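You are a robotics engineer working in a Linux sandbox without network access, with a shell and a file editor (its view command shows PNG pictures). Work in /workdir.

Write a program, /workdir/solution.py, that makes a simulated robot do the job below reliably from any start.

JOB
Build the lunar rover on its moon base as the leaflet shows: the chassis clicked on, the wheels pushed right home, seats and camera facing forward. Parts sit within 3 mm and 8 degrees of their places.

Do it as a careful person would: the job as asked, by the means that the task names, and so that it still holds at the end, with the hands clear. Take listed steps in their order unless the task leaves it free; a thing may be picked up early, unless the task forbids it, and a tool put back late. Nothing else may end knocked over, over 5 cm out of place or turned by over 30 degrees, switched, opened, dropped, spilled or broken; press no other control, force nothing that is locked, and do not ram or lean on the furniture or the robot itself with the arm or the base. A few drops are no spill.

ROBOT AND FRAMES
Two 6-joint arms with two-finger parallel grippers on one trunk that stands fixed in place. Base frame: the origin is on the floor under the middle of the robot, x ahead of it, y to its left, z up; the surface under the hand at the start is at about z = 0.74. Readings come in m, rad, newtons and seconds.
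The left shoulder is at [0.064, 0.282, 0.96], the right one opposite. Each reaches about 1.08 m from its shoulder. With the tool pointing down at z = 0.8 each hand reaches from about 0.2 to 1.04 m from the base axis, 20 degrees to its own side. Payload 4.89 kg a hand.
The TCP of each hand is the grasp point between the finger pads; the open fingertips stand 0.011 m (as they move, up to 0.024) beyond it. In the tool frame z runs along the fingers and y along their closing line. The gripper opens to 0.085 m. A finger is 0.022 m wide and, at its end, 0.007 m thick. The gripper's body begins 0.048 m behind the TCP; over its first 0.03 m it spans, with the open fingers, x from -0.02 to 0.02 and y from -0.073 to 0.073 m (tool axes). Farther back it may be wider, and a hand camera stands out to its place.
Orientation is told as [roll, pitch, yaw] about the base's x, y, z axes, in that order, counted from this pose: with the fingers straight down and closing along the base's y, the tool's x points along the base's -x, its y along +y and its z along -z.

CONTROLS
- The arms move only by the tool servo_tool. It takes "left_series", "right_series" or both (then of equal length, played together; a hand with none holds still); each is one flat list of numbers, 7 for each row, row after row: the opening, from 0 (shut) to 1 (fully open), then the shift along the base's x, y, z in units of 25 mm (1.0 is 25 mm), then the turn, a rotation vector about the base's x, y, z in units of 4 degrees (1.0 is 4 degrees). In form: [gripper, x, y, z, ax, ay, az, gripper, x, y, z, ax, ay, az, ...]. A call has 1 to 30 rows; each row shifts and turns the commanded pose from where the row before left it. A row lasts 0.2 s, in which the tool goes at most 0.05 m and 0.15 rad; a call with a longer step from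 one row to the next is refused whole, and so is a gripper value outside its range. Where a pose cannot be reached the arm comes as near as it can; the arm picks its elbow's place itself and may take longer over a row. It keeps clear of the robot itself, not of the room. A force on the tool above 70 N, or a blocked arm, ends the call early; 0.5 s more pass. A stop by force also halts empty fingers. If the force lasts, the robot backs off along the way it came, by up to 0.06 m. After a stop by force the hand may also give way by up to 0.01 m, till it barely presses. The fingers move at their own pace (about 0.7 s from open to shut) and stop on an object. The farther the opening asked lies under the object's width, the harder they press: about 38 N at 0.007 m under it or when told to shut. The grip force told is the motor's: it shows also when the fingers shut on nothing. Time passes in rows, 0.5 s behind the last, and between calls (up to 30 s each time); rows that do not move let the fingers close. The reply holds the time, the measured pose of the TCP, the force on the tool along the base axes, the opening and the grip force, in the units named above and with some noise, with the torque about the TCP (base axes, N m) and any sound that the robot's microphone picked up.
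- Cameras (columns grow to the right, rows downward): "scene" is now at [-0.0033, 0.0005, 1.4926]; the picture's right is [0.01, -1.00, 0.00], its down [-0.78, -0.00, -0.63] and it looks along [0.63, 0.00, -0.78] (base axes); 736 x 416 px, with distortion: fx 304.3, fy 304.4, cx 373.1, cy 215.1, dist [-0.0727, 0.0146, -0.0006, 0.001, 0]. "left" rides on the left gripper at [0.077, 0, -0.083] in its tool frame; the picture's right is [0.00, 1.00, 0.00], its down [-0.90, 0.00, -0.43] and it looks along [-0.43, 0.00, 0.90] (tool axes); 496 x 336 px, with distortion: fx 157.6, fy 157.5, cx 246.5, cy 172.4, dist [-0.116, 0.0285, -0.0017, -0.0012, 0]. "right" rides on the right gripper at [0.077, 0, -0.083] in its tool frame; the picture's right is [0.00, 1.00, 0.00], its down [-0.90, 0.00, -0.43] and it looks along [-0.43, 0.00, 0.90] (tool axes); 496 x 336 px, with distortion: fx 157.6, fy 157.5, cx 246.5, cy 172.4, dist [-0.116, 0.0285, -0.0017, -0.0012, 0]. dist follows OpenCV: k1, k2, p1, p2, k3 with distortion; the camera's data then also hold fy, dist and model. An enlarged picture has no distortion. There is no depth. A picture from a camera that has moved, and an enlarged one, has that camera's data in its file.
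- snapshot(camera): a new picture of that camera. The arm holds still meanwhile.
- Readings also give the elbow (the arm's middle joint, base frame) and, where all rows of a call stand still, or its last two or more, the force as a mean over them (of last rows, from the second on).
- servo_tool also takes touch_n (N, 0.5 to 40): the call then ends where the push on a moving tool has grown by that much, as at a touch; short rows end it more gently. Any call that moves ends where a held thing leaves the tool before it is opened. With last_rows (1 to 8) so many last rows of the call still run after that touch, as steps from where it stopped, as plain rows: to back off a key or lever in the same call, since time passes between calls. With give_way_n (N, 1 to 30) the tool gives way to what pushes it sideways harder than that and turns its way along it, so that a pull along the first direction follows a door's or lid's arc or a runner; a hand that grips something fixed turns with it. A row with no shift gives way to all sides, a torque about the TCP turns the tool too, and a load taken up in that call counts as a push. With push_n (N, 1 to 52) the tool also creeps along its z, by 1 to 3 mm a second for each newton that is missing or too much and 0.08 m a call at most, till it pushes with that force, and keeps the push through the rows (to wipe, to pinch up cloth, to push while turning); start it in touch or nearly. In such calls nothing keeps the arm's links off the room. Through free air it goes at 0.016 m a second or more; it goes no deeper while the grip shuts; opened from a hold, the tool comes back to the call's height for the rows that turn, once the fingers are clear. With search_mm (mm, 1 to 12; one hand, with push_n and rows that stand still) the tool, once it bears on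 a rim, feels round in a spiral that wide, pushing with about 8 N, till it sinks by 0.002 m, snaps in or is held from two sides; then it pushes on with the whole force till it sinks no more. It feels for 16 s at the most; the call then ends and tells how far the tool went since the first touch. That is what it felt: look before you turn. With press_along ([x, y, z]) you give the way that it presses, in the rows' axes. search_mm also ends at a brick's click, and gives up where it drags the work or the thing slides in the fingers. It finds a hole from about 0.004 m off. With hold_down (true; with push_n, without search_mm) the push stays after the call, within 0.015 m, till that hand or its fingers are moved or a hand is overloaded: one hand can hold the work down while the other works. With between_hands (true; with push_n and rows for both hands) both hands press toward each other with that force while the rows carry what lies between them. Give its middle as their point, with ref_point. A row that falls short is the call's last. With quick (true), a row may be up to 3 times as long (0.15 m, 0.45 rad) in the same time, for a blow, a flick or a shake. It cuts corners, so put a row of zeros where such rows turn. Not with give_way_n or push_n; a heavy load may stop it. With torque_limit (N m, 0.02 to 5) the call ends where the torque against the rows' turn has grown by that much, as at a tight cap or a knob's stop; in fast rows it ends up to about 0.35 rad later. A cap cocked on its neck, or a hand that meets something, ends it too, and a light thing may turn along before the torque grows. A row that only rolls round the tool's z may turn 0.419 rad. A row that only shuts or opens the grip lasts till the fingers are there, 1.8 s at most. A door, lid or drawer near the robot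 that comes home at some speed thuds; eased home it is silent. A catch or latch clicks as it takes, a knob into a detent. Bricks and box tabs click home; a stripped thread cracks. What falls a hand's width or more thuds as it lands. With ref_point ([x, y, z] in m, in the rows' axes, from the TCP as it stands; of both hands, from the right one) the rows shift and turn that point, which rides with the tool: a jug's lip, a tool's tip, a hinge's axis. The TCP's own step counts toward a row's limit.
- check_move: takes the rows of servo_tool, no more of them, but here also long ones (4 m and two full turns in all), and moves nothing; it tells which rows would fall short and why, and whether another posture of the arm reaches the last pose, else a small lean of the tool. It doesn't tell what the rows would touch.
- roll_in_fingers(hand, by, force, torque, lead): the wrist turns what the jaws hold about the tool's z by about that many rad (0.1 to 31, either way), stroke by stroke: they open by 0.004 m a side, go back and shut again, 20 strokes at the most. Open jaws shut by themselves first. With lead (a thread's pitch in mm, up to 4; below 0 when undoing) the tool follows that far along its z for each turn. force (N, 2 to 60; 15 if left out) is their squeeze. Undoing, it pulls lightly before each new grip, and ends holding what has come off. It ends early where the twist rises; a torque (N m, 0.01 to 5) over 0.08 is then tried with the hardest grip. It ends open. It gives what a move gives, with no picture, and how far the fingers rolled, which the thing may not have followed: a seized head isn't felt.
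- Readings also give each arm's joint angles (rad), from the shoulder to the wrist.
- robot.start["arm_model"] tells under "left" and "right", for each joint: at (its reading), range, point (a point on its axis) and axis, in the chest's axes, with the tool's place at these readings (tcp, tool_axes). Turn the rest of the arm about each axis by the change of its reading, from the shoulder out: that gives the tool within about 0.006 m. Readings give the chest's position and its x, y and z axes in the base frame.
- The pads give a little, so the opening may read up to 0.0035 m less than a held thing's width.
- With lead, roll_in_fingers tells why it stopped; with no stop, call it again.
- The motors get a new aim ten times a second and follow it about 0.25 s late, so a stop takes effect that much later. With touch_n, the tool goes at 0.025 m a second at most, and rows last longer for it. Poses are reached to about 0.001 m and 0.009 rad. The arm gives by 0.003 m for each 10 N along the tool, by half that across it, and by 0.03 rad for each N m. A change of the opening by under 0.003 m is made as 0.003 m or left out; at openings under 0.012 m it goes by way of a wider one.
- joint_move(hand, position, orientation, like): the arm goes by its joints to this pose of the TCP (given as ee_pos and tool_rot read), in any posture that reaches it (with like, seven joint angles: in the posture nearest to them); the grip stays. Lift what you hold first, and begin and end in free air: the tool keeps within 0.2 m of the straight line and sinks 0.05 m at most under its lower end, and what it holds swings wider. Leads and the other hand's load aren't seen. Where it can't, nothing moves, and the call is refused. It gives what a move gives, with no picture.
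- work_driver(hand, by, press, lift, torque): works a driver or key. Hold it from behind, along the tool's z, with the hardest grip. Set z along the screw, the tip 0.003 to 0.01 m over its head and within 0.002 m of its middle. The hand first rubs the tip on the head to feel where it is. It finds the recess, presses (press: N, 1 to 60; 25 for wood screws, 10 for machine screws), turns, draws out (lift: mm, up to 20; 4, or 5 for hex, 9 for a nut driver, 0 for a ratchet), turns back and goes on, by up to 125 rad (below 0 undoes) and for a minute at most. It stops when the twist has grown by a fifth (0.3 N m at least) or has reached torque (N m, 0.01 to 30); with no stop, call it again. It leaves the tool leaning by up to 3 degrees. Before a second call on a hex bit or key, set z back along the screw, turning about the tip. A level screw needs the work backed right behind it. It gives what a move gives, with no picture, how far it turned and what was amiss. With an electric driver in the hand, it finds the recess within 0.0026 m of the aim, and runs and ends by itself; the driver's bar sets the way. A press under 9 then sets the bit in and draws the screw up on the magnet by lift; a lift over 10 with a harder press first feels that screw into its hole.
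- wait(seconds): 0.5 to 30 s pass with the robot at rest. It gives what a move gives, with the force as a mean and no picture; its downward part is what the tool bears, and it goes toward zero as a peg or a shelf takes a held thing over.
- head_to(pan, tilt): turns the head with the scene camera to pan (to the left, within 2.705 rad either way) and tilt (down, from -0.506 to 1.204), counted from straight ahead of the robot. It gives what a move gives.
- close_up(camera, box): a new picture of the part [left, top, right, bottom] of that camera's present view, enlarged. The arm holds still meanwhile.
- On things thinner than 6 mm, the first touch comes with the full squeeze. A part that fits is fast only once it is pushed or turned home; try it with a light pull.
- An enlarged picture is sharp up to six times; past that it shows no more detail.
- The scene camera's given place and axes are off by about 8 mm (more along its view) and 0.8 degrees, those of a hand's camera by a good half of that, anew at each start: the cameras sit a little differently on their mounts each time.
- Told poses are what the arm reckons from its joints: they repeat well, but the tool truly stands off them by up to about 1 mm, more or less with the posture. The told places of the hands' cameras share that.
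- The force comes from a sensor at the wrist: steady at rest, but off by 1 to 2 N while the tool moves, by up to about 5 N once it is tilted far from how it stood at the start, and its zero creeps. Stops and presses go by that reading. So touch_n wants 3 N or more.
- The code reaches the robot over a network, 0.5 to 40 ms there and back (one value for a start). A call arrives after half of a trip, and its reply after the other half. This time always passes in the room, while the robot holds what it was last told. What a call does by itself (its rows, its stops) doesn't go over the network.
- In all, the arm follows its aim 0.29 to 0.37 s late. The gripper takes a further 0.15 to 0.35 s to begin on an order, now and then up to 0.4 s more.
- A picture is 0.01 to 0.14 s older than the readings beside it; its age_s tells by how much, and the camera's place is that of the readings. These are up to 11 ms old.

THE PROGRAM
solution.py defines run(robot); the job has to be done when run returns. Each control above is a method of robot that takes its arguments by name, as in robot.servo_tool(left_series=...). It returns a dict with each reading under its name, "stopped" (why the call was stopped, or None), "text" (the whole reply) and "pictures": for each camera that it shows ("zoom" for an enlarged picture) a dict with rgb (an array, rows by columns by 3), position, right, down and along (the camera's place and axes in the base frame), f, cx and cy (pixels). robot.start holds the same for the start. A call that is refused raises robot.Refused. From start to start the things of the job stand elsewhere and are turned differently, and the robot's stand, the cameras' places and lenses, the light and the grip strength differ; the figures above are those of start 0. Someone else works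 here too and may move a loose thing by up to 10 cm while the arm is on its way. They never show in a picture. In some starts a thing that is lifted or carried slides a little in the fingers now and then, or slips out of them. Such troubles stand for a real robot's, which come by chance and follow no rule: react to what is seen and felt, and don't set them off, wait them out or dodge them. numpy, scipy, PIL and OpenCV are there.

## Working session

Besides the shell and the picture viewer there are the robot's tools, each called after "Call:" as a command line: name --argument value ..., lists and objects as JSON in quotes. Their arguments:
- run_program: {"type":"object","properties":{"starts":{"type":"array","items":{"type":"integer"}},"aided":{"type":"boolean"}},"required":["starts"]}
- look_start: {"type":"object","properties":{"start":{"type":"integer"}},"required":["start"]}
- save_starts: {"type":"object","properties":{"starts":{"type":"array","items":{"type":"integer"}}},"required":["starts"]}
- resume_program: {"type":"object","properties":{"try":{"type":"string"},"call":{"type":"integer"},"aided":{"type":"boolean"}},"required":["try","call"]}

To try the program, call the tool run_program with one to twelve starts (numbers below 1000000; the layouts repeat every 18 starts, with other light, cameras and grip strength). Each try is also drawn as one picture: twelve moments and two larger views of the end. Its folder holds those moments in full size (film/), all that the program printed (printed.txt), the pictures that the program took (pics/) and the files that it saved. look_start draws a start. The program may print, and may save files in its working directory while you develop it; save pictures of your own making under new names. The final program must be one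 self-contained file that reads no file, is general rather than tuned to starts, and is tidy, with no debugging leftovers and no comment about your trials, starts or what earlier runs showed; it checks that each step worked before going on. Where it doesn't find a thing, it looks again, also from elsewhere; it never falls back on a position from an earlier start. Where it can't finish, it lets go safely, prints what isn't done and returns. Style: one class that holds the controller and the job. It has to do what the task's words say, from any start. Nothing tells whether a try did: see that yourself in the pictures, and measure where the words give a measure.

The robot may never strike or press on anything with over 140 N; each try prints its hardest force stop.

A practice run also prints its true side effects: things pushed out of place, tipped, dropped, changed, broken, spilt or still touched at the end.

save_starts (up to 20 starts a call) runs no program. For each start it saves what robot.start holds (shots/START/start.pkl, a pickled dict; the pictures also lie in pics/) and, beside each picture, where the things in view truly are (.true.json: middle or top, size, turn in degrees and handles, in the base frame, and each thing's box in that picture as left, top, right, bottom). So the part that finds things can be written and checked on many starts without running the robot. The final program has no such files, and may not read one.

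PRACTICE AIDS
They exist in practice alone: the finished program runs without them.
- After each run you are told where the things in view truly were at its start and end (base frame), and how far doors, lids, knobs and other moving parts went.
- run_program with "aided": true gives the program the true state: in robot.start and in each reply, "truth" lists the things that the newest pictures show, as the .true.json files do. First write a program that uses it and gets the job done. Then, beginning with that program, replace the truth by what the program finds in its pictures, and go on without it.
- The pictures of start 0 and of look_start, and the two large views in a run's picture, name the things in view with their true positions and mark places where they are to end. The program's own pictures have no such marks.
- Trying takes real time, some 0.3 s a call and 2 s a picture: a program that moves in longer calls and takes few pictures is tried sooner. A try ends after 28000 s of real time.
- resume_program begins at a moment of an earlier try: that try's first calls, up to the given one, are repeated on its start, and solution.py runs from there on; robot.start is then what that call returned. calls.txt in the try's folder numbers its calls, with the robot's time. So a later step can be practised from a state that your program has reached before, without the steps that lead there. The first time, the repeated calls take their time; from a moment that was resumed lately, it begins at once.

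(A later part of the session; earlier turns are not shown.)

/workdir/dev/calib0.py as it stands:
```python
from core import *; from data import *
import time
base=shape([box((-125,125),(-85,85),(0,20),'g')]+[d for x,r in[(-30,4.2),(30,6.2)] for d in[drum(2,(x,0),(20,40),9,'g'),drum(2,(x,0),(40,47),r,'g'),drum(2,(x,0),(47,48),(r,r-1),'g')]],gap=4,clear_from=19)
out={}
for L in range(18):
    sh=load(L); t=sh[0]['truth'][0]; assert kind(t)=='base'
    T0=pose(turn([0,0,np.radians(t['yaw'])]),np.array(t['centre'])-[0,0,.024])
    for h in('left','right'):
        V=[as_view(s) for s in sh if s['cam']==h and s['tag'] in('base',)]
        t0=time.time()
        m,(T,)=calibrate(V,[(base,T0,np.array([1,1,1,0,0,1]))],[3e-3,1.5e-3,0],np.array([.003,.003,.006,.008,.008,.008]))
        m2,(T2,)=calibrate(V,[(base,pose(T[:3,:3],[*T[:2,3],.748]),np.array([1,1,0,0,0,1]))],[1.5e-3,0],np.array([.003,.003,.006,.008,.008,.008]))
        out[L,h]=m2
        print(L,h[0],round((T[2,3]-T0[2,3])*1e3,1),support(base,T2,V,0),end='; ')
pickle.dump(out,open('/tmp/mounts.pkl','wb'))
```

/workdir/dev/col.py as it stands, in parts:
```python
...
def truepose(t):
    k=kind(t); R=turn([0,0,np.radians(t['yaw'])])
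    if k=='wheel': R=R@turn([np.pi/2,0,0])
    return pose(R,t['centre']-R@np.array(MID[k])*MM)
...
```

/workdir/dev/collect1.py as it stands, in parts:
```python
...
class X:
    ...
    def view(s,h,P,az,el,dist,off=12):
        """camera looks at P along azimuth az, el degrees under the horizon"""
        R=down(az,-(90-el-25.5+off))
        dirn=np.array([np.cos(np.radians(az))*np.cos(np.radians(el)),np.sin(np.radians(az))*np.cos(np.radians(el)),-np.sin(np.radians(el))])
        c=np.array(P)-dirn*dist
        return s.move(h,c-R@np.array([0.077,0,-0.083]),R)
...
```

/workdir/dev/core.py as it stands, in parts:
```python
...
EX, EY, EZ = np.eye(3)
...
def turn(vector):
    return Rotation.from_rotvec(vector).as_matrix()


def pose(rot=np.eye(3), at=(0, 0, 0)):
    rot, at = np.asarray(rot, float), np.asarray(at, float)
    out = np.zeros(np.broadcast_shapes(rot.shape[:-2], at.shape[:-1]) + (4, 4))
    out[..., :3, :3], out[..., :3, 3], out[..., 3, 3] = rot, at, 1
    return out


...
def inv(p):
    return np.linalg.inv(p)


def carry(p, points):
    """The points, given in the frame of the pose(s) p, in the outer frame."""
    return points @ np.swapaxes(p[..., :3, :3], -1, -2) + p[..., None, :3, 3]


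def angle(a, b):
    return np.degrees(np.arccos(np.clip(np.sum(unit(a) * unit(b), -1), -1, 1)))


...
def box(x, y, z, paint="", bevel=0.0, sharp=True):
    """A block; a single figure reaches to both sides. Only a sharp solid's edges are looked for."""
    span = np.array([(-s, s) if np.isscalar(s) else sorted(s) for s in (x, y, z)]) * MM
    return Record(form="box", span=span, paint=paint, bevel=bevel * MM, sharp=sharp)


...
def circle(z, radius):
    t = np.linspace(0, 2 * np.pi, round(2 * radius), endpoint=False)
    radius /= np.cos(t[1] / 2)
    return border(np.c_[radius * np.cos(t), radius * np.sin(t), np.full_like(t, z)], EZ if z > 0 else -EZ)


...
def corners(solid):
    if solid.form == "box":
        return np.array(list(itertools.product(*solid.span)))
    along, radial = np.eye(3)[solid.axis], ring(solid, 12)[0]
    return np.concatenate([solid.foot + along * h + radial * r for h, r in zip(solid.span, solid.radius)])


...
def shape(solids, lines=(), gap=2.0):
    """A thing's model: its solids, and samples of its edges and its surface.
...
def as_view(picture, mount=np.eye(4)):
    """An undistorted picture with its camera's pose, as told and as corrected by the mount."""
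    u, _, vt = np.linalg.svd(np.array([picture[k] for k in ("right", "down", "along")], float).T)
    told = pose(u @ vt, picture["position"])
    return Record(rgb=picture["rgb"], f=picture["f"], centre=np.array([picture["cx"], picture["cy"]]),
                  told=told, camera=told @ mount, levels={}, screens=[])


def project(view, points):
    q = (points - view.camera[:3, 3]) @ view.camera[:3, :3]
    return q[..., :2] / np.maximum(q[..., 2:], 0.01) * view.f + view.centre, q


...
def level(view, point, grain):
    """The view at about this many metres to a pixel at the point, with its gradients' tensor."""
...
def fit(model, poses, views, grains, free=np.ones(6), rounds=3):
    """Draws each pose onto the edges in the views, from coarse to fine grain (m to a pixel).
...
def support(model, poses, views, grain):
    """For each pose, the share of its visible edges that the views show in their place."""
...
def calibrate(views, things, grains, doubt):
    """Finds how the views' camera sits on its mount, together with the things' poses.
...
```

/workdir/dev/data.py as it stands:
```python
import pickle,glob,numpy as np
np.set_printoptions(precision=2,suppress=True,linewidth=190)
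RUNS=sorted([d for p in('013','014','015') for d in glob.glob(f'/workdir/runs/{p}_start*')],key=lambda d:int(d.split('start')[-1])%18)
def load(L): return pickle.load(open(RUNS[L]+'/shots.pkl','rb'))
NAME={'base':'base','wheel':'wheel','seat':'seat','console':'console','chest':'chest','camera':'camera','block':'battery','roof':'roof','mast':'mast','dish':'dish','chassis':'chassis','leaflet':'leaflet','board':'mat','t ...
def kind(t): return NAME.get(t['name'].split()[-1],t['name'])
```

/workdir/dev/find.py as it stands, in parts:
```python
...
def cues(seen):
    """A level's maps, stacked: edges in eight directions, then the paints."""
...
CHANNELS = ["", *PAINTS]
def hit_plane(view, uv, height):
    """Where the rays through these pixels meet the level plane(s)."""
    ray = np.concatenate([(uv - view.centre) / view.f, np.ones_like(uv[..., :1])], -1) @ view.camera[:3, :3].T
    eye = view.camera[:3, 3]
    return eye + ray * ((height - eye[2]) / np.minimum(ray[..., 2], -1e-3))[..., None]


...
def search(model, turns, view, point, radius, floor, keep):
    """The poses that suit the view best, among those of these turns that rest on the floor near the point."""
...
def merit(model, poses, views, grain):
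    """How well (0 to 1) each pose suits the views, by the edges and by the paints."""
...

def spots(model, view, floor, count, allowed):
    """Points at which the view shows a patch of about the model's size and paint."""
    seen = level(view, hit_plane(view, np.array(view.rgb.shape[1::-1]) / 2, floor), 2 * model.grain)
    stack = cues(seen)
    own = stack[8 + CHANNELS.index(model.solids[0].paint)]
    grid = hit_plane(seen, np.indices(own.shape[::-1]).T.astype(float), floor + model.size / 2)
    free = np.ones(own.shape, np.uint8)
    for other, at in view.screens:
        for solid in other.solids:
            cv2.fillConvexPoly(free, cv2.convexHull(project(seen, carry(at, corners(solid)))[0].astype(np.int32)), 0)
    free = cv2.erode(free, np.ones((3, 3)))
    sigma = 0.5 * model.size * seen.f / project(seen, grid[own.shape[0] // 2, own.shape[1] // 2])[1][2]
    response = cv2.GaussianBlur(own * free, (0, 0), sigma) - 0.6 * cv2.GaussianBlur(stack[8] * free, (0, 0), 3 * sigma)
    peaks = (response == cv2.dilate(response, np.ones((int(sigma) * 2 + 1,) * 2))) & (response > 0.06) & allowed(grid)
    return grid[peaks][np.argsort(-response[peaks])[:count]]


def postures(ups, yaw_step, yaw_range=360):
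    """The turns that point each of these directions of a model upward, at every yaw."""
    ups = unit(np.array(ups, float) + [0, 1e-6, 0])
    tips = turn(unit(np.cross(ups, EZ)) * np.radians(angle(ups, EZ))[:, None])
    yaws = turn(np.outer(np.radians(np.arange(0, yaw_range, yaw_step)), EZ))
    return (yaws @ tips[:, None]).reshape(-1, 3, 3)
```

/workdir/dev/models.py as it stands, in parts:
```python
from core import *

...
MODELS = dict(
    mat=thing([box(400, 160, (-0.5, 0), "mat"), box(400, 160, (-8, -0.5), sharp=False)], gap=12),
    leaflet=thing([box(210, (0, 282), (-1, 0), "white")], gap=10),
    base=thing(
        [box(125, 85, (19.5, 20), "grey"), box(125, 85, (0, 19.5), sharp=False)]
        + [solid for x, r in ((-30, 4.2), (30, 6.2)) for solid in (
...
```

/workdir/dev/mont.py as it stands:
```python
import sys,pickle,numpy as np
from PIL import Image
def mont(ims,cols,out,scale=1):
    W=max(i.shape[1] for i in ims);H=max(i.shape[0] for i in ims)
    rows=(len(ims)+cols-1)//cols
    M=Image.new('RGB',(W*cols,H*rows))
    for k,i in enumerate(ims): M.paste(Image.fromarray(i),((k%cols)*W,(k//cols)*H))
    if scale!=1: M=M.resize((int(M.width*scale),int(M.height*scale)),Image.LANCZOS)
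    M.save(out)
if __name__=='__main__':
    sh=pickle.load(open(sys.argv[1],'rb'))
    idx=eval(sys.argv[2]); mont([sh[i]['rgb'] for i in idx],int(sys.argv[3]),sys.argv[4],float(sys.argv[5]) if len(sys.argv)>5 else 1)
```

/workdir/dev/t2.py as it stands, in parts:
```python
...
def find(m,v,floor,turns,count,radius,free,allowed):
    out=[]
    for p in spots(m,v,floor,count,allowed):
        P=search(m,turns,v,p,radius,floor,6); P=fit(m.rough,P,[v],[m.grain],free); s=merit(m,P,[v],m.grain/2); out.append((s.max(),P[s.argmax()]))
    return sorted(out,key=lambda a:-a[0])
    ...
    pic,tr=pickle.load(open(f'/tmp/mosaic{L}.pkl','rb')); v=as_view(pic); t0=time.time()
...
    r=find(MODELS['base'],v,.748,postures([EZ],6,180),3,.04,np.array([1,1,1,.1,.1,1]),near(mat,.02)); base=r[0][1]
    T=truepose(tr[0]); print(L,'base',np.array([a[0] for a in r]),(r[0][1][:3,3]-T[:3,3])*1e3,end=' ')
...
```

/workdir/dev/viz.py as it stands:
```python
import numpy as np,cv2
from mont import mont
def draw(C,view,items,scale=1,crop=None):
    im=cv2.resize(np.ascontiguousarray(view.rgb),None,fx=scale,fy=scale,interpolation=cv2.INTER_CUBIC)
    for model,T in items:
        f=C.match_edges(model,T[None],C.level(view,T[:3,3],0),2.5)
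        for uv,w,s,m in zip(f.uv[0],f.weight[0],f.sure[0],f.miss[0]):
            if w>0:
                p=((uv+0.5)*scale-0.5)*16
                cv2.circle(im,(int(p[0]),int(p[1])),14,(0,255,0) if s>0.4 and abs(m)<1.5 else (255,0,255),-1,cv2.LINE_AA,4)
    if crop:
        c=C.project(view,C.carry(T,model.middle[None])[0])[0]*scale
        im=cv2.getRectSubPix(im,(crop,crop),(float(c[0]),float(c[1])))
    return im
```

```bash
cd /workdir/dev
python3 - <<'E'
s=open('t2.py').read()
s=s.replace('''    r=find(MODELS['mat'],v,.748,postures([EZ],3,180),2,.2,np.ones(6),lambda g:abs(g[...,1])<.45); mat=r[0][1]
''','''    m=MODELS['mat']; seen=level(v,np.array([.6,0,.75]),m.grain); p=hit_plane(seen,np.median(np.argwhere(cues(seen)[9].T>.6),0),.748)
    P=fit(m.rough,search(m,postures([EZ],3,180),v,p,.2,.748,6),[v],[m.grain]); mat=P[merit(m,P,[v],m.grain/2).argmax()]
''')
open('t2.py','w').write(s)
E
python3 t2.py
```

```text
0 base [0.89 0.46 0.41] [-0.3  -2.35 -4.29] mount [-7.7  -7.5   0.62] [-4.17  5.    5.55] [0.85] [0.91] [0.61 0.   0.75] 0.8
1 base [0.89 0.44 0.42] [  3.87  -0.55 -13.15] mount [-1.56 -6.59 -7.55] [-1.71  1.56 -2.79] [0.66] [0.78] [ 0.66 -0.11  0.75] 0.7
2 base [0.88 0.52 0.35] [ 10.85 -15.56  -6.84] mount [ 3.23 -2.22 -3.89] [ -6.37 -17.67  -6.83] [0.84] [0.9] [ 0.65 -0.01  0.75] 0.7
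3 base [0.86 0.47 0.42] [-4.15 10.74 17.84] mount [ 3.11 -2.73 16.57] [-11.48   5.81  20.73] [0.8] [0.67] [0.61 0.05 0.75] 0.8
4 base [0.88 0.38 0.36] [-8.36  2.64  3.83] mount [ 0.99 -0.59 11.03] [ 4.66  1.52 -3.7 ] [0.87] [0.88] [0.61 0.1  0.75] 0.7
5 base [0.89 0.44 0.35] [-11.75  -2.03   6.73] mount [-1.43 -1.25 15.4 ] [ 4.02 -0.97  6.83] [0.84] [0.81] [0.55 0.06 0.75] 0.7
6 base [0.88 0.43 0.35] [ 0.03 18.3  -0.56] mount [ 2.19 -8.    1.21] [-7.85 15.31  9.28] [0.87] [0.8] [0.63 0.03 0.75] 0.9
7 base [0.89 0.5  0.35] [10.46  2.08  0.9 ] mount [ 0.84 -4.46 -2.87] [-12.57   1.86  -8.39] [0.76] [0.81] [ 0.66 -0.    0.75] 0.7
8 base [0.88 0.51 0.4 ] [-2.48  5.94 -9.16] mount [-1.69 -9.12 -0.72] [-1.52  8.17 -1.15] [0.83] [0.81] [ 0.56 -0.05  0.75] 0.6
9 base [0.89 0.35] [  4.71   6.73 -18.35] mount [  1.88  -2.74 -22.1 ] [-10.25   4.89   2.65] [0.5] [0.71] [ 0.59 -0.1   0.75] 0.7
10 base [0.83 0.38 0.38] [  5.01  -0.9  -10.78] mount [-1.52 -8.79 -7.02] [-6.    0.58  3.95] [0.64] [0.72] [ 0.64 -0.08  0.75] 0.7
11 base [0.89 0.47 0.35] [ 8.13  4.44 -3.38] mount [ 1.06 -7.09 -4.38] [-10.3    3.22   1.02] [0.78] [0.74] [ 0.71 -0.05  0.75] 0.8
12 base [0.86 0.34 0.32] [  5.82   4.7  -10.93] mount [ 1.03 -7.14 -7.53] [-4.34  2.75  0.44] [0.61] [0.61] [0.71 0.05 0.75] 0.8
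13 base [0.89 0.48 0.42] [-8.57  8.25 -6.57] mount [  1.09   5.6  -17.46] [-10.07   6.47  14.03] [0.54] [0.86] [0.58 0.05 0.75] 0.8
14 base [0.89 0.46 0.3 ] [ 5.6   8.22 -5.56] mount [-0.64 -5.57 -3.9 ] [ -6.73   9.25 -14.65] [0.78] [0.8] [0.56 0.   0.75] 0.7
15 base [0.9  0.38] [ 17.8   -8.41 -23.23] mount [ -1.76  -7.7  -25.27] [-8.54 -6.96 -9.85] [0.81] [0.81] [ 0.51 -0.05  0.75] 0.6
16 base [0.88 0.47 0.35] [ -6.35  -1.58 -16.6 ] mount [  0.07   7.6  -26.07] [-2.93 -2.19  7.02] [0.54] [0.86] [0.58 0.04 0.75] 0.8
17 base [0.89 0.49 0.34] [ 4.02  8.23 -2.46] mount [-0.86 -6.31  0.09] [-7.87  9.9  -4.28] [0.71] [0.81] [ 0.65 -0.11  0.75] 0.9
```

```bash
cd /workdir/dev; cat > t3.py <<'E'
from t2 import *
ims=[]
for L in(1,16):
    pic,tr=pickle.load(open(f'/tmp/mosaic{L}.pkl','rb')); mount,mat=pickle.load(open(f'/tmp/scal{L}.pkl','rb')); v=as_view(pic,mount)
    print([t for t in tr if kind(t)=='mat'],mat[:3,3])
    ims.append(draw(C,v,[(MODELS['mat'],mat),(MODELS['base'],truepose(tr[0]))])[200:720,400:2300])
mont(ims,1,'/tmp/m.png')
E
python3 t3.py
```

```text
[] [ 0.66 -0.11  0.75]
[] [0.58 0.04 0.75]
```

View /tmp/m.png

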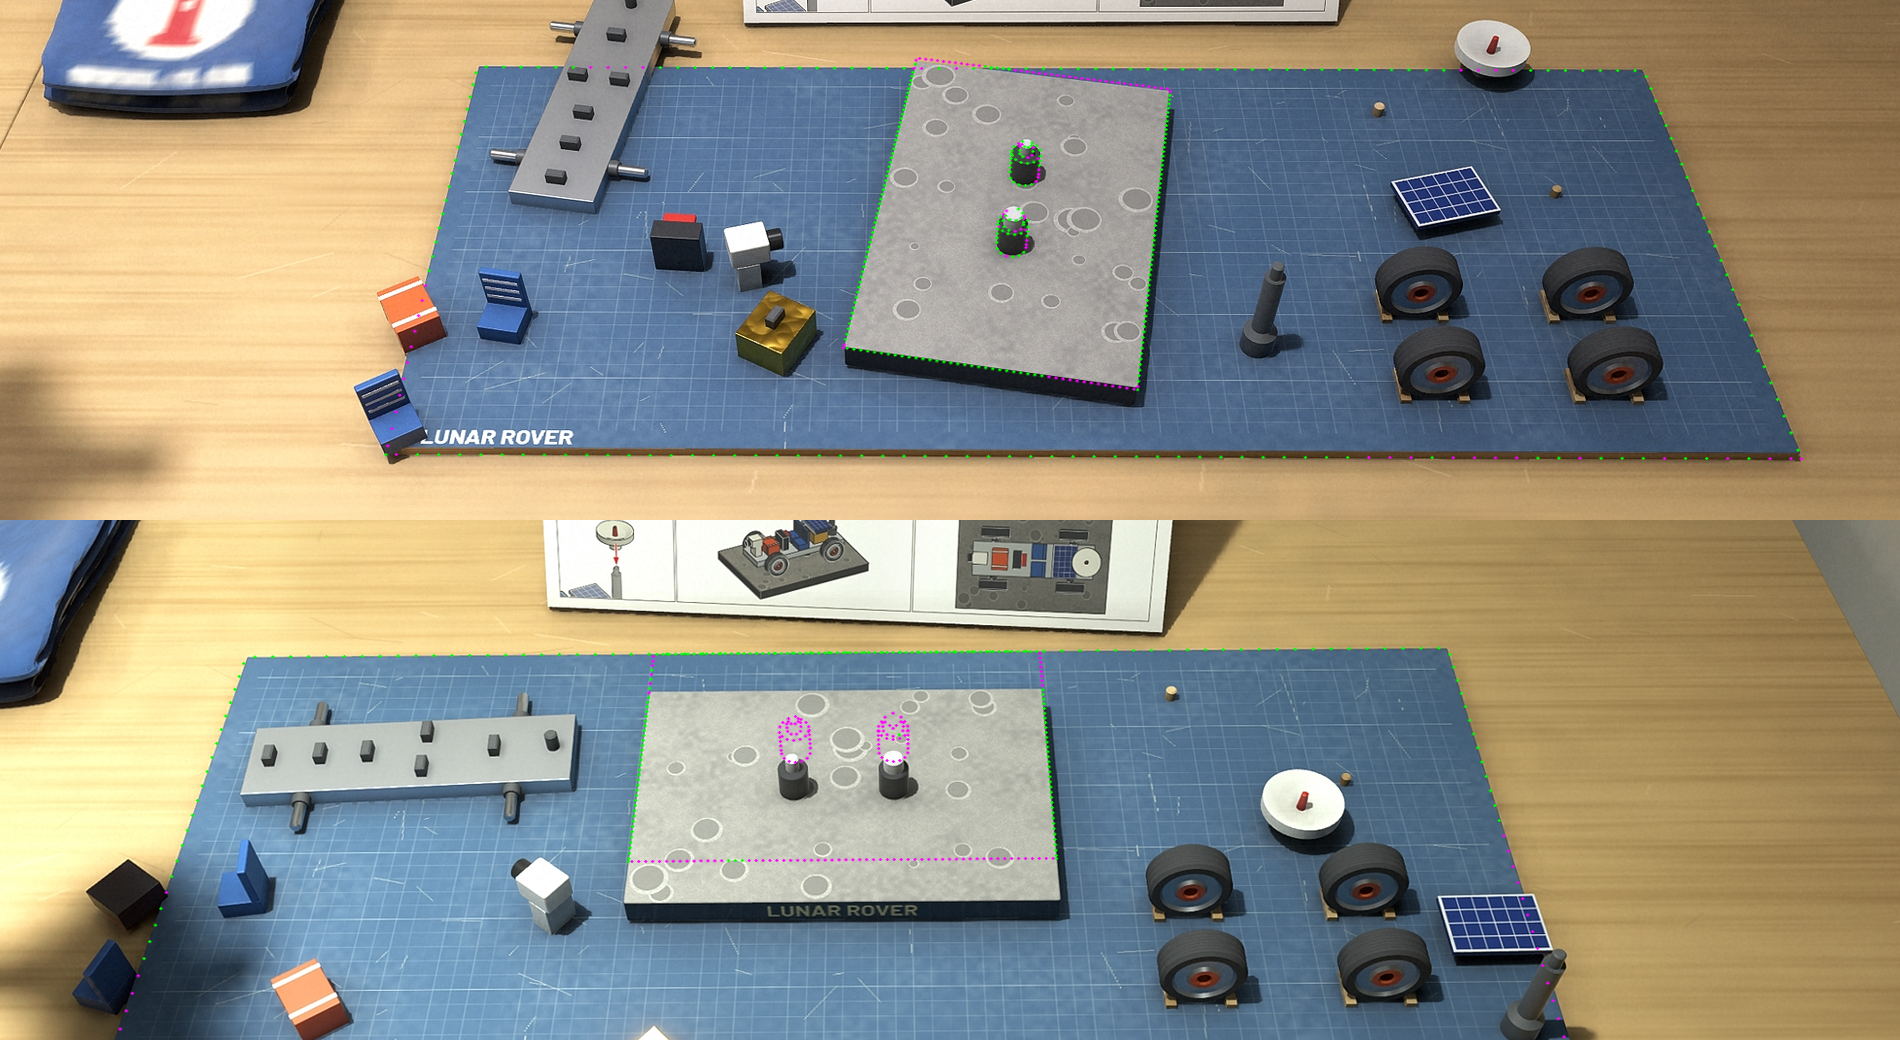

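```bash
cd /workdir/dev; python3 - <<'E'
s=open('models.py').read()
s=s.replace('''[box(400, 160, (-0.5, 0), "mat"), box(400, 160, (-8, -0.5), sharp=False)], gap=12''','''[box(400, 160, (-8, 0), "mat")], gap=12''')
s+='''
AROUND = np.c_[np.cos(np.arange(8) * np.pi / 4), np.sin(np.arange(8) * np.pi / 4), np.zeros(8)]
FACES = np.r_[np.eye(3), -np.eye(3)]


def leanings(ups):
    """These axis directions, and each of them leant over in eight ways, as on the mat's edge."""
    return [up + 0.38 * np.roll(way, np.abs(up).argmax() + 1) for up in ups for way in [0 * EZ, *AROUND]]


def meridian(last):
    return [(np.sin(t), 0, np.cos(t)) for t in np.radians(np.arange(0, last + 1, 10))]


TURNS = dict(
    chassis=postures(leanings([EZ])[:1], 5), wheel=postures(meridian(90), 10), mast=postures(meridian(130), 12),
    dish=postures(meridian(180), 15), **{k: postures(leanings(FACES), 15) for k in ("seat", "console", "camera")},
    **{k: postures(leanings(FACES[[0, 1, 2, 5]]), 15) for k in ("chest", "battery", "roof")})
'''
s=s.replace('from core import *','from find import *')
open('models.py','w').write(s)
E
cat > t2.py <<'E'
import sys,time
from models import *; from data import *; from col import truepose; import core as C
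from viz import draw; from mont import mont
LEVEL=np.array([1,1,0,0,0,1.])
def near(T,d): return lambda g:(np.abs(carry(inv(T),g)[...,:2])<np.array([.4,.16])+d).all(-1)
def setup(L):
    pic,tr=pickle.load(open(f'/tmp/mosaic{L}.pkl','rb')); v=as_view(pic)
    m=MODELS['mat']; seen=level(v,np.array([.6,0,.75]),m.grain); p=hit_plane(seen,np.median(np.argwhere(cues(seen)[9].T>.6),0),.748)
    P=fit(m.rough,search(m,postures([EZ],3,180),v,p,.2,.748,6),[v],[m.grain]); mat=P[merit(m,P,[v],m.grain/2).argmax()]
    m=MODELS['base']
    P=np.concatenate([search(m,postures([EZ],6,180),v,p,.04,.748,3) for p in spots(m,v,.748,3,near(mat,.02))])
    P=fit(m,P,[v],[m.grain],np.array([1,1,1,.1,.1,1])); base=fit(m,P[merit(m,P,[v],m.grain/2).argmax()],[v],[.001,0])[0]
    T=truepose(tr[0])
    if T[:3,0]@base[:3,0]<0: base=base@pose(turn(np.pi*EZ))
    T=pose(turn([0,0,np.arctan2(T[1,0],T[0,0])]),T[:3,3])
    v.camera=T@inv(base)@v.camera; mat=T@inv(base)@mat
    mount,_=calibrate([v],[(m,T,np.zeros(6))],[1e-3,0],np.array([.005,.005,.012,.01,.01,.01]))
    m=MODELS['mat']; P=fit(m,search(m,postures([EZ],2,180),v,mat[:3,3],.04,.740,3),[v],[m.grain/2,.0015],LEVEL); mat=P[support(m,P,[v],.0015).argmax()]
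    v.screens=[(MODELS['base'],T)]
    return v,tr,mat,T
COUNT=dict(chassis=1,wheel=4,dish=1,roof=1,battery=1,chest=1,camera=1,mast=1,console=1,seat=2)
if __name__=='__main__':
 ims=[]
 for L in map(int,sys.argv[1:]) if sys.argv[1:] else range(18):
    t0=time.time(); v,tr,mat,T=setup(L); line=f'{L} mat {np.round(mat[:3,3]*1e3)} '
    for k,n in COUNT.items():
        m=MODELS[k]; res=[]; t1=time.time()
        for p in spots(m,v,.748,n+3,near(mat,.16)):
            floor=.748 if near(mat,0)(p[None])[0] else .740
            P=search(m,TURNS[k],v,p,.7*m.size,floor,24); P=fit(m.rough,P,[v],[m.grain],np.array([1,1,.1,.3,.3,1])); s=merit(m,P,[v],m.grain*.6)
            P=fit(m,P[np.argsort(-s)[:4]],[v],[m.grain*.6],np.array([1,1,.1,1,1,1])); s=merit(m,P,[v],m.grain*.6); res.append((s.max(),P[s.argmax()]))
        res.sort(key=lambda a:-a[0]); got=[]; rest=[]
        for s,P in res:
            c=carry(P,m.middle[None])[0]
            if any(np.linalg.norm(c-g)<m.size for g in got): continue
            if len(got)<n:
                got.append(c); t=min([t for t in tr if kind(t)==k],key=lambda t:np.linalg.norm(t['centre']-c)); d=np.linalg.norm(t['centre']-c)*1e3
                tilt=angle(P[:3,2],EZ); v.screens.append((m,P))
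                line+=f"{k[:4]} {s:.2f} {d:.0f}{'!!' if d>9 else ''}{'' if abs(tilt-t['tilt'])<12 else '(T%d/%d)'%(tilt,t['tilt'])} "
            else: rest.append(s)
        line+=f"[{max(rest+[0]):.2f}] "
    print(line,round(time.time()-t0),flush=True)
E
python3 t2.py
```

```text
0 mat [612.   1. 748.] chas 0.52 261!! [0.51] whee 0.74 3 whee 0.73 2 whee 0.72 2 whee 0.72 2 [0.44] dish 0.92 1 [0.59] roof 0.74 7(T175/0) [0.49] batt 0.81 3 [0.46] ches 0.69 2 [0.45] came 0.77 2 [0.57] mast 0.54 477!!(T50/0) [0.51] cons 0.57 845!!(T22/0) [0.48] seat 0.84 3 seat 0.73 2 [0.46]  19
1 mat [ 665. -110.  748.] chas 0.85 3 [0.56] whee 0.73 3 whee 0.72 2 whee 0.72 3 whee 0.70 3 [0.51] dish 0.85 7 [0.64] roof 0.74 2 [0.51] batt 0.82 2 [0.45] ches 0.76 4(T161/0) [0.41] came 0.83 2 [0.58] mast 0.54 443!!(T40/0) [0.54] cons 0.64 313!!(T25/0) [0.48] seat 0.87 20!! seat 0.79 3 [0.45]  19
2 mat [651. -13. 748.] chas 0.55 224!! [0.53] whee 0.75 3 whee 0.73 2 whee 0.72 2 whee 0.69 2 [0.64] dish 0.93 3 [0.48] roof 0.73 9(T22/0) [0.47] batt 0.63 11!!(T160/19) [0.39] ches 0.79 18!!(T75/0) [0.40] came 0.78 3 [0.62] mast 0.54 158!!(T51/0) [0.53] cons 0.68 247!!(T82/0) [0.54] seat 0.81 8 seat 0.72 6 [0.46]  19
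3 mat [609.  46. 748.] chas 0.56 212!! [0.52] whee 0.74 5 whee 0.74 5 whee 0.74 4 whee 0.71 3 [0.49] dish 0.89 6 [0.48] roof 0.81 6 [0.53] batt 0.83 6(T178/0) [0.52] ches 0.69 3 [0.43] came 0.80 2 [0.54] mast 0.55 189!!(T51/0) [0.52] cons 0.47 501!! [0.47] seat 0.77 3 seat 0.76 3 [0.45]  18
4 mat [612.  99. 748.] chas 0.54 250!! [0.52] whee 0.75 3 whee 0.74 3 whee 0.71 2 whee 0.54 274!! [0.44] dish 0.92 2 [0.48] roof 0.71 12!!(T153/0) [0.42] batt 0.81 1 [0.41] ches 0.66 3 [0.42] came 0.81 3 [0.63] mast 0.55 285!!(T42/0) [0.54] cons 0.73 2 [0.49] seat 0.80 2 seat 0.65 4 [0.44]  19
5 mat [547.  63. 748.] chas 0.65 427!! [0.51] whee 0.74 3 whee 0.72 3 whee 0.72 2 whee 0.71 3 [0.51] dish 0.92 2 [0.50] roof 0.86 1 [0.47] batt 0.87 2 [0.50] ches 0.81 1 [0.36] came 0.79 4 [0.61] mast 0.61 331!!(T46/0) [0.51] cons 0.60 719!!(T65/0) [0.48] seat 0.79 2 seat 0.71 1 [0.46]  19
6 mat [634.  34. 748.] chas 0.56 260!! [0.52] whee 0.76 3 whee 0.75 3 whee 0.73 2 whee 0.71 2 [0.44] dish 0.90 2 [0.59] roof 0.83 1 [0.53] batt 0.85 2 [0.40] ches 0.79 4 [0.41] came 0.78 1 [0.54] mast 0.56 205!!(T50/0) [0.53] cons 0.63 275!!(T81/0) [0.48] seat 0.82 6 seat 0.74 2 [0.55]  18
7 mat [662.  -0. 748.] chas 0.57 241!! [0.53] whee 0.74 2 whee 0.72 2 whee 0.69 2 whee 0.45 273!!(T58/90) [0.45] dish 0.93 2 [0.65] roof 0.65 5 [0.46] batt 0.84 2 [0.44] ches 0.73 5 [0.51] came 0.59 109!!(T46/0) [0.56] mast 0.56 315!!(T98/0) [0.55] cons 0.68 252!!(T90/73) [0.54] seat 0.80 3 seat 0.74 1 [0.47]  18
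8 mat [562. -50. 748.] chas 0.70 488!! [0.57] whee 0.74 2 whee 0.74 2 whee 0.72 2 whee 0.72 2 [0.43] dish 0.48 594!! [0.46] roof 0.69 7(T19/0) [0.49] batt 0.58 120!!(T147/17) [0.44] ches 0.43 67!!(T85/0) [0.35] came 0.61 124!!(T91/0) [0.54] mast 0.52 217!!(T47/0) [0.51] cons 0.68 215!!(T73/0) [0.54] seat 0.82 10!! seat 0.69 1 [0.44]  18
9 mat [611. -99. 748.] chas 0.56 233!! [0.53] whee 0.74 3 whee 0.74 4 whee 0.72 4 whee 0.72 2 [0.44] dish 0.87 7 [0.65] roof 0.77 4(T17/0) [0.55] batt 0.79 2 [0.46] ches 0.70 2 [0.50] came 0.76 1 [0.55] mast 0.54 248!!(T42/95) [0.53] cons 0.60 834!!(T26/0) [0.47] seat 0.86 3 seat 0.75 3 [0.45]  19
10 mat [647. -75. 748.] chas 0.90 13!! [0.52] whee 0.73 2 whee 0.73 2 whee 0.72 3 whee 0.70 3 [0.51] dish 0.89 3 [0.65] roof 0.78 6(T18/0) [0.55] batt 0.82 3 [0.43] ches 0.66 19!!(T78/0) [0.40] came 0.81 1 [0.62] mast 0.54 334!!(T89/0) [0.54] cons 0.67 171!!(T81/0) [0.52] seat 0.83 3 seat 0.73 3 [0.43]  18
11 mat [712. -50. 748.] chas 0.87 5 [0.57] whee 0.68 1 whee 0.67 2 whee 0.67 2 whee 0.64 1 [0.62] dish 0.91 2 [0.66] roof 0.86 4 [0.54] batt 0.79 3 [0.45] ches 0.73 3 [0.48] came 0.77 3 [0.58] mast 0.56 438!!(T97/0) [0.54] cons 0.64 151!!(T77/90) [0.53] seat 0.69 1 seat 0.57 2 [0.46]  19
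12 mat [712.  50. 748.] chas 0.82 4 [0.56] whee 0.71 1 whee 0.69 1 whee 0.69 1 whee 0.68 1 [0.55] dish 0.88 1 [0.63] roof 0.73 3 [0.55] batt 0.83 3 [0.42] ches 0.67 3 [0.41] came 0.78 1 [0.63] mast 0.58 784!!(T129/0) [0.55] cons 0.66 274!!(T88/0) [0.57] seat 0.81 3 seat 0.77 9!! [0.48]  18
13 mat [612.  50. 748.] chas 0.52 299!! [0.51] whee 0.75 2 whee 0.73 2 whee 0.73 1 whee 0.69 1 [0.44] dish 0.92 2 [0.49] roof 0.67 2(T16/0) [0.47] batt 0.65 7 [0.49] ches 0.78 3(T67/0) [0.37] came 0.61 346!!(T87/0) [0.54] mast 0.60 138!!(T52/0) [0.50] cons 0.65 175!!(T97/0) [0.50] seat 0.79 1 seat 0.79 1 [0.44]  17
14 mat [562.   0. 748.] chas 0.86 2 [0.56] whee 0.77 3 whee 0.75 2 whee 0.74 1 whee 0.71 3 [0.59] dish 0.89 1 [0.64] roof 0.70 35!!(T101/17) [0.48] batt 0.80 3 [0.63] ches 0.80 7 [0.57] came 0.75 180!!(T83/0) [0.70] mast 0.54 283!!(T53/0) [0.53] cons 0.75 1 [0.57] seat 0.78 4 seat 0.76 4 [0.45]  18
15 mat [512. -50. 748.] chas 0.61 445!! [0.61] whee 0.75 3 whee 0.73 3 whee 0.72 2 whee 0.70 3 [0.59] dish 0.91 1 [0.47] roof 0.77 7(T177/0) [0.51] batt 0.83 2 [0.48] ches 0.78 2 [0.46] came 0.75 3 [0.59] mast 0.53 363!!(T48/0) [0.47] cons 0.78 7 [0.54] seat 0.70 1 seat 0.68 2 [0.45]  20
16 mat [613.  35. 748.] chas 0.69 501!! [0.57] whee 0.75 3 whee 0.73 1 whee 0.70 2 whee 0.48 616!!(T40/90) [0.43] dish 0.93 1 [0.49] roof 0.75 5 [0.46] batt 0.68 7 [0.48] ches 0.76 8(T160/0) [0.39] came 0.81 3 [0.56] mast 0.56 393!!(T91/0) [0.49] cons 0.58 945!!(T41/90) [0.48] seat 0.77 2 seat 0.71 3 [0.45]  21
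17 mat [ 652. -113.  748.] chas 0.56 244!! [0.51] whee 0.73 1 whee 0.71 3 whee 0.71 1 whee 0.70 1 [0.51] dish 0.86 2 [0.48] roof 0.77 4(T18/0) [0.54] batt 0.84 3 [0.44] ches 0.76 2 [0.43] came 0.81 2 [0.66] mast 0.53 256!!(T39/0) [0.51] cons 0.66 270!!(T84/0) [0.53] seat 0.82 3 seat 0.77 4 [0.44]  19
```

```bash
cd /workdir/dev; python3 - <<'E'
s=open('find.py').read()
a=s.index('def spots('); b=s.index('def postures(')
s=s[:a]+'''def spots(model, view, floor, count, allowed):
    """Points at which the view shows a patch of about the model's size and paint, clear of known things."""
    middle = hit_plane(view, np.array(view.rgb.shape[1::-1]) / 2, floor)
    seen = level(view, middle, 2 * model.grain)
    things, own = cues(seen)[[8, 8 + CHANNELS.index(model.solids[0].paint)]]
    size = model.size * seen.f / project(seen, middle)[1][2]

    def disc(radius):
        return cv2.getStructuringElement(cv2.MORPH_ELLIPSE, (2 * int(radius) + 1,) * 2)

    taken = cv2.morphologyEx(np.uint8(cv2.GaussianBlur(things, (0, 0), 2) > 0.4), cv2.MORPH_OPEN, disc(2 * size))
    for other, at in view.screens:
        for solid in other.solids:
            cv2.fillConvexPoly(taken, cv2.convexHull(project(seen, carry(at, corners(solid)))[0].astype(np.int32)), 1)
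    free = cv2.dilate(taken, disc(2)) == 0
    response = cv2.GaussianBlur(own * free, (0, 0), 0.5 * size) - 0.6 * cv2.GaussianBlur(things, (0, 0), 1.5 * size) * 0.5
    peaks = np.argwhere((response == cv2.dilate(response, disc(0.7 * size))) & (response > 0.03))
    peaks = peaks[np.argsort(-response[tuple(peaks.T)])]
    points = hit_plane(seen, peaks[:, ::-1], floor + model.middle[2])
    return points[allowed(points)][:count]


'''+s[b:]
open('find.py','w').write(s)
s=open('t2.py').read()
s=s[:s.index("COUNT=")]+'''
COUNT=dict(chassis=1,wheel=4,dish=1,roof=1,battery=1,chest=1,camera=1,mast=1,console=1,seat=2)
def rough_find(k,v,p,mat):
    m=MODELS[k]; floor=.748 if near(mat,0)(p[None])[0] else .740
    P=search(m,TURNS[k],v,p,m.size,floor,24); P=fit(m.rough,P,[v],[m.grain],np.array([1,1,.1,.3,.3,1])); s=merit(m,P,[v],m.grain*.6)
    P=fit(m,P[np.argsort(-s)[:4]],[v],[m.grain*.6],np.array([1,1,.1,1,1,1])); s=merit(m,P,[v],m.grain*.6)+.04*(P[:,2,2]>.9)*(k!='wheel')
    return s.max(),k,P[s.argmax()]
if __name__=='__main__':
 for L in map(int,sys.argv[1:]) if sys.argv[1:] else range(18):
    t0=time.time(); v,tr,mat,T=setup(L); line=f'{L} '; left=dict(COUNT); got=[]; rest=[]
    for group in (['chassis'],['wheel','dish'],list(COUNT)[3:]):
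        res=sorted([rough_find(k,v,p,mat) for k in group for p in spots(MODELS[k],v,.748,COUNT[k]+4,near(mat,.16))],key=lambda a:-a[0])
        for s,k,P in res:
            m=MODELS[k]; c=carry(P,m.middle[None])[0]
            if any(np.linalg.norm((c-g)[:2])<.8*m.size+.008 for g in got): continue
            if left[k]:
                left[k]-=1; got.append(c); t=min([t for t in tr if kind(t)==k],key=lambda t:np.linalg.norm(t['centre']-c)); d=np.linalg.norm(t['centre']-c)*1e3
                tilt=angle(P[:3,2],EZ); v.screens.append((m,P))
                if d>7 or s<.66 or abs(tilt-t['tilt'])>12: line+=f"{k} {s:.2f} {d:.0f}{'!!' if d>12 else ''}{'' if abs(tilt-t['tilt'])<12 else '(T%d/%d)'%(tilt,t['tilt'])} "
            else: rest.append((round(s,2),k))
    print(line,'false',max(rest)[1],max(rest)[0],{k:n for k,n in left.items() if n},round(time.time()-t0),flush=True)
    pickle.dump((inv(v.told)@v.camera,mat,[(next(k for k in MODELS if MODELS[k] is m),P) for m,P in v.screens]),open(f'/tmp/scene{L}.pkl','wb'))
'''
open('t2.py','w').write(s)
E
export OMP_NUM_THREADS=1 OPENBLAS_NUM_THREADS=1; (python3 t2.py 0 1 2 3 4 5 6 7 8 > /tmp/a.txt &  python3 t2.py 9 10 11 12 13 14 15 16 17 > /tmp/b.txt; wait); cat /tmp/a.txt /tmp/b.txt
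```

```text
0 seat 0.80 721!!(T13/0) mast 0.55 942!!(T76/0) roof 0.54 846!!(T34/0)  false seat 0.77 {} 28
1 dish 0.89 7 seat 0.90 13!! chest 0.76 4(T161/0)  false console 0.68 {} 22
2 seat 0.85 8 roof 0.77 9(T22/0) mast 0.43 640!!(T91/0)  false wheel 0.6 {} 23
3 battery 0.83 6(T178/0) mast 0.41 435!!(T91/0)  false wheel 0.5 {} 26
4 roof 0.72 8 mast 0.43 391!!(T63/0)  false wheel 0.55 {} 25
5 mast 0.48 455!!(T22/0)  false chassis 0.69 {} 26
6  false mast 0.5 {} 25
7 console 0.54 782!!(T2/73) mast 0.45 761!!(T132/0)  false wheel 0.59 {} 23
8 seat 0.86 10 console 0.78 7 chest 0.78 6(T121/0) roof 0.73 7(T19/0) battery 0.59 7 mast 0.54 642!!(T55/0)  false chassis 0.77 {} 25
9 roof 0.81 4(T17/0) mast 0.50 865!!(T52/95)  false roof 0.55 {} 28
10 chassis 0.94 13!! roof 0.82 6(T18/0) chest 0.66 19!!(T78/0) mast 0.54 736!!(T97/0)  false console 0.7 {} 22
11 wheel 0.65 1 console 0.64 152!!(T30/90) seat 0.61 2  false chassis 0.6 {} 22
12 mast 0.48 704!!(T52/0)  false console 0.66 {} 25
13 chest 0.82 9 roof 0.71 2(T16/0) battery 0.65 7 mast 0.44 518!!  false console 0.51 {} 25
14 chest 0.84 7 roof 0.70 35!!(T101/17) mast 0.50 404!!(T94/0)  false camera 0.64 {} 26
15 console 0.82 7 roof 0.77 7(T177/0)  false chassis 0.64 {} 26
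16 battery 0.72 7 mast 0.43 374!!(T92/0)  false roof 0.56 {} 24
17 roof 0.81 4(T18/0)  false roof 0.54 {} 24
```

```bash
cd /workdir/dev; cat > t3.py <<'E'
from t2 import *
ims=[]
for L,k in[(0,'seat'),(3,'mast'),(7,'console'),(11,'console'),(14,'roof'),(10,'chassis')]:
    pic,tr=pickle.load(open(f'/tmp/mosaic{L}.pkl','rb')); mount,mat,found=pickle.load(open(f'/tmp/scene{L}.pkl','rb')); v=as_view(pic,mount)
    v.screens=[(MODELS[n],P) for n,P in found if n in('base','chassis','wheel','dish') and n!=k]
    sp=spots(MODELS[k],v,.748,8,near(mat,.16)); v.screens=[]
    im=draw(C,v,[(MODELS[n],P) for n,P in found if n==k])
    for i,p in enumerate(sp):
        u=project(v,p)[0].astype(int); cv2.circle(im,tuple(u),25,(255,0,0),2); cv2.putText(im,str(i),tuple(u+20),0,1.2,(255,0,0),2)
    ims.append(im[100:1000,200:2400])
mont(ims,2,'/tmp/m.png',.45)
E
python3 t3.py
```

```text
(no output)
```

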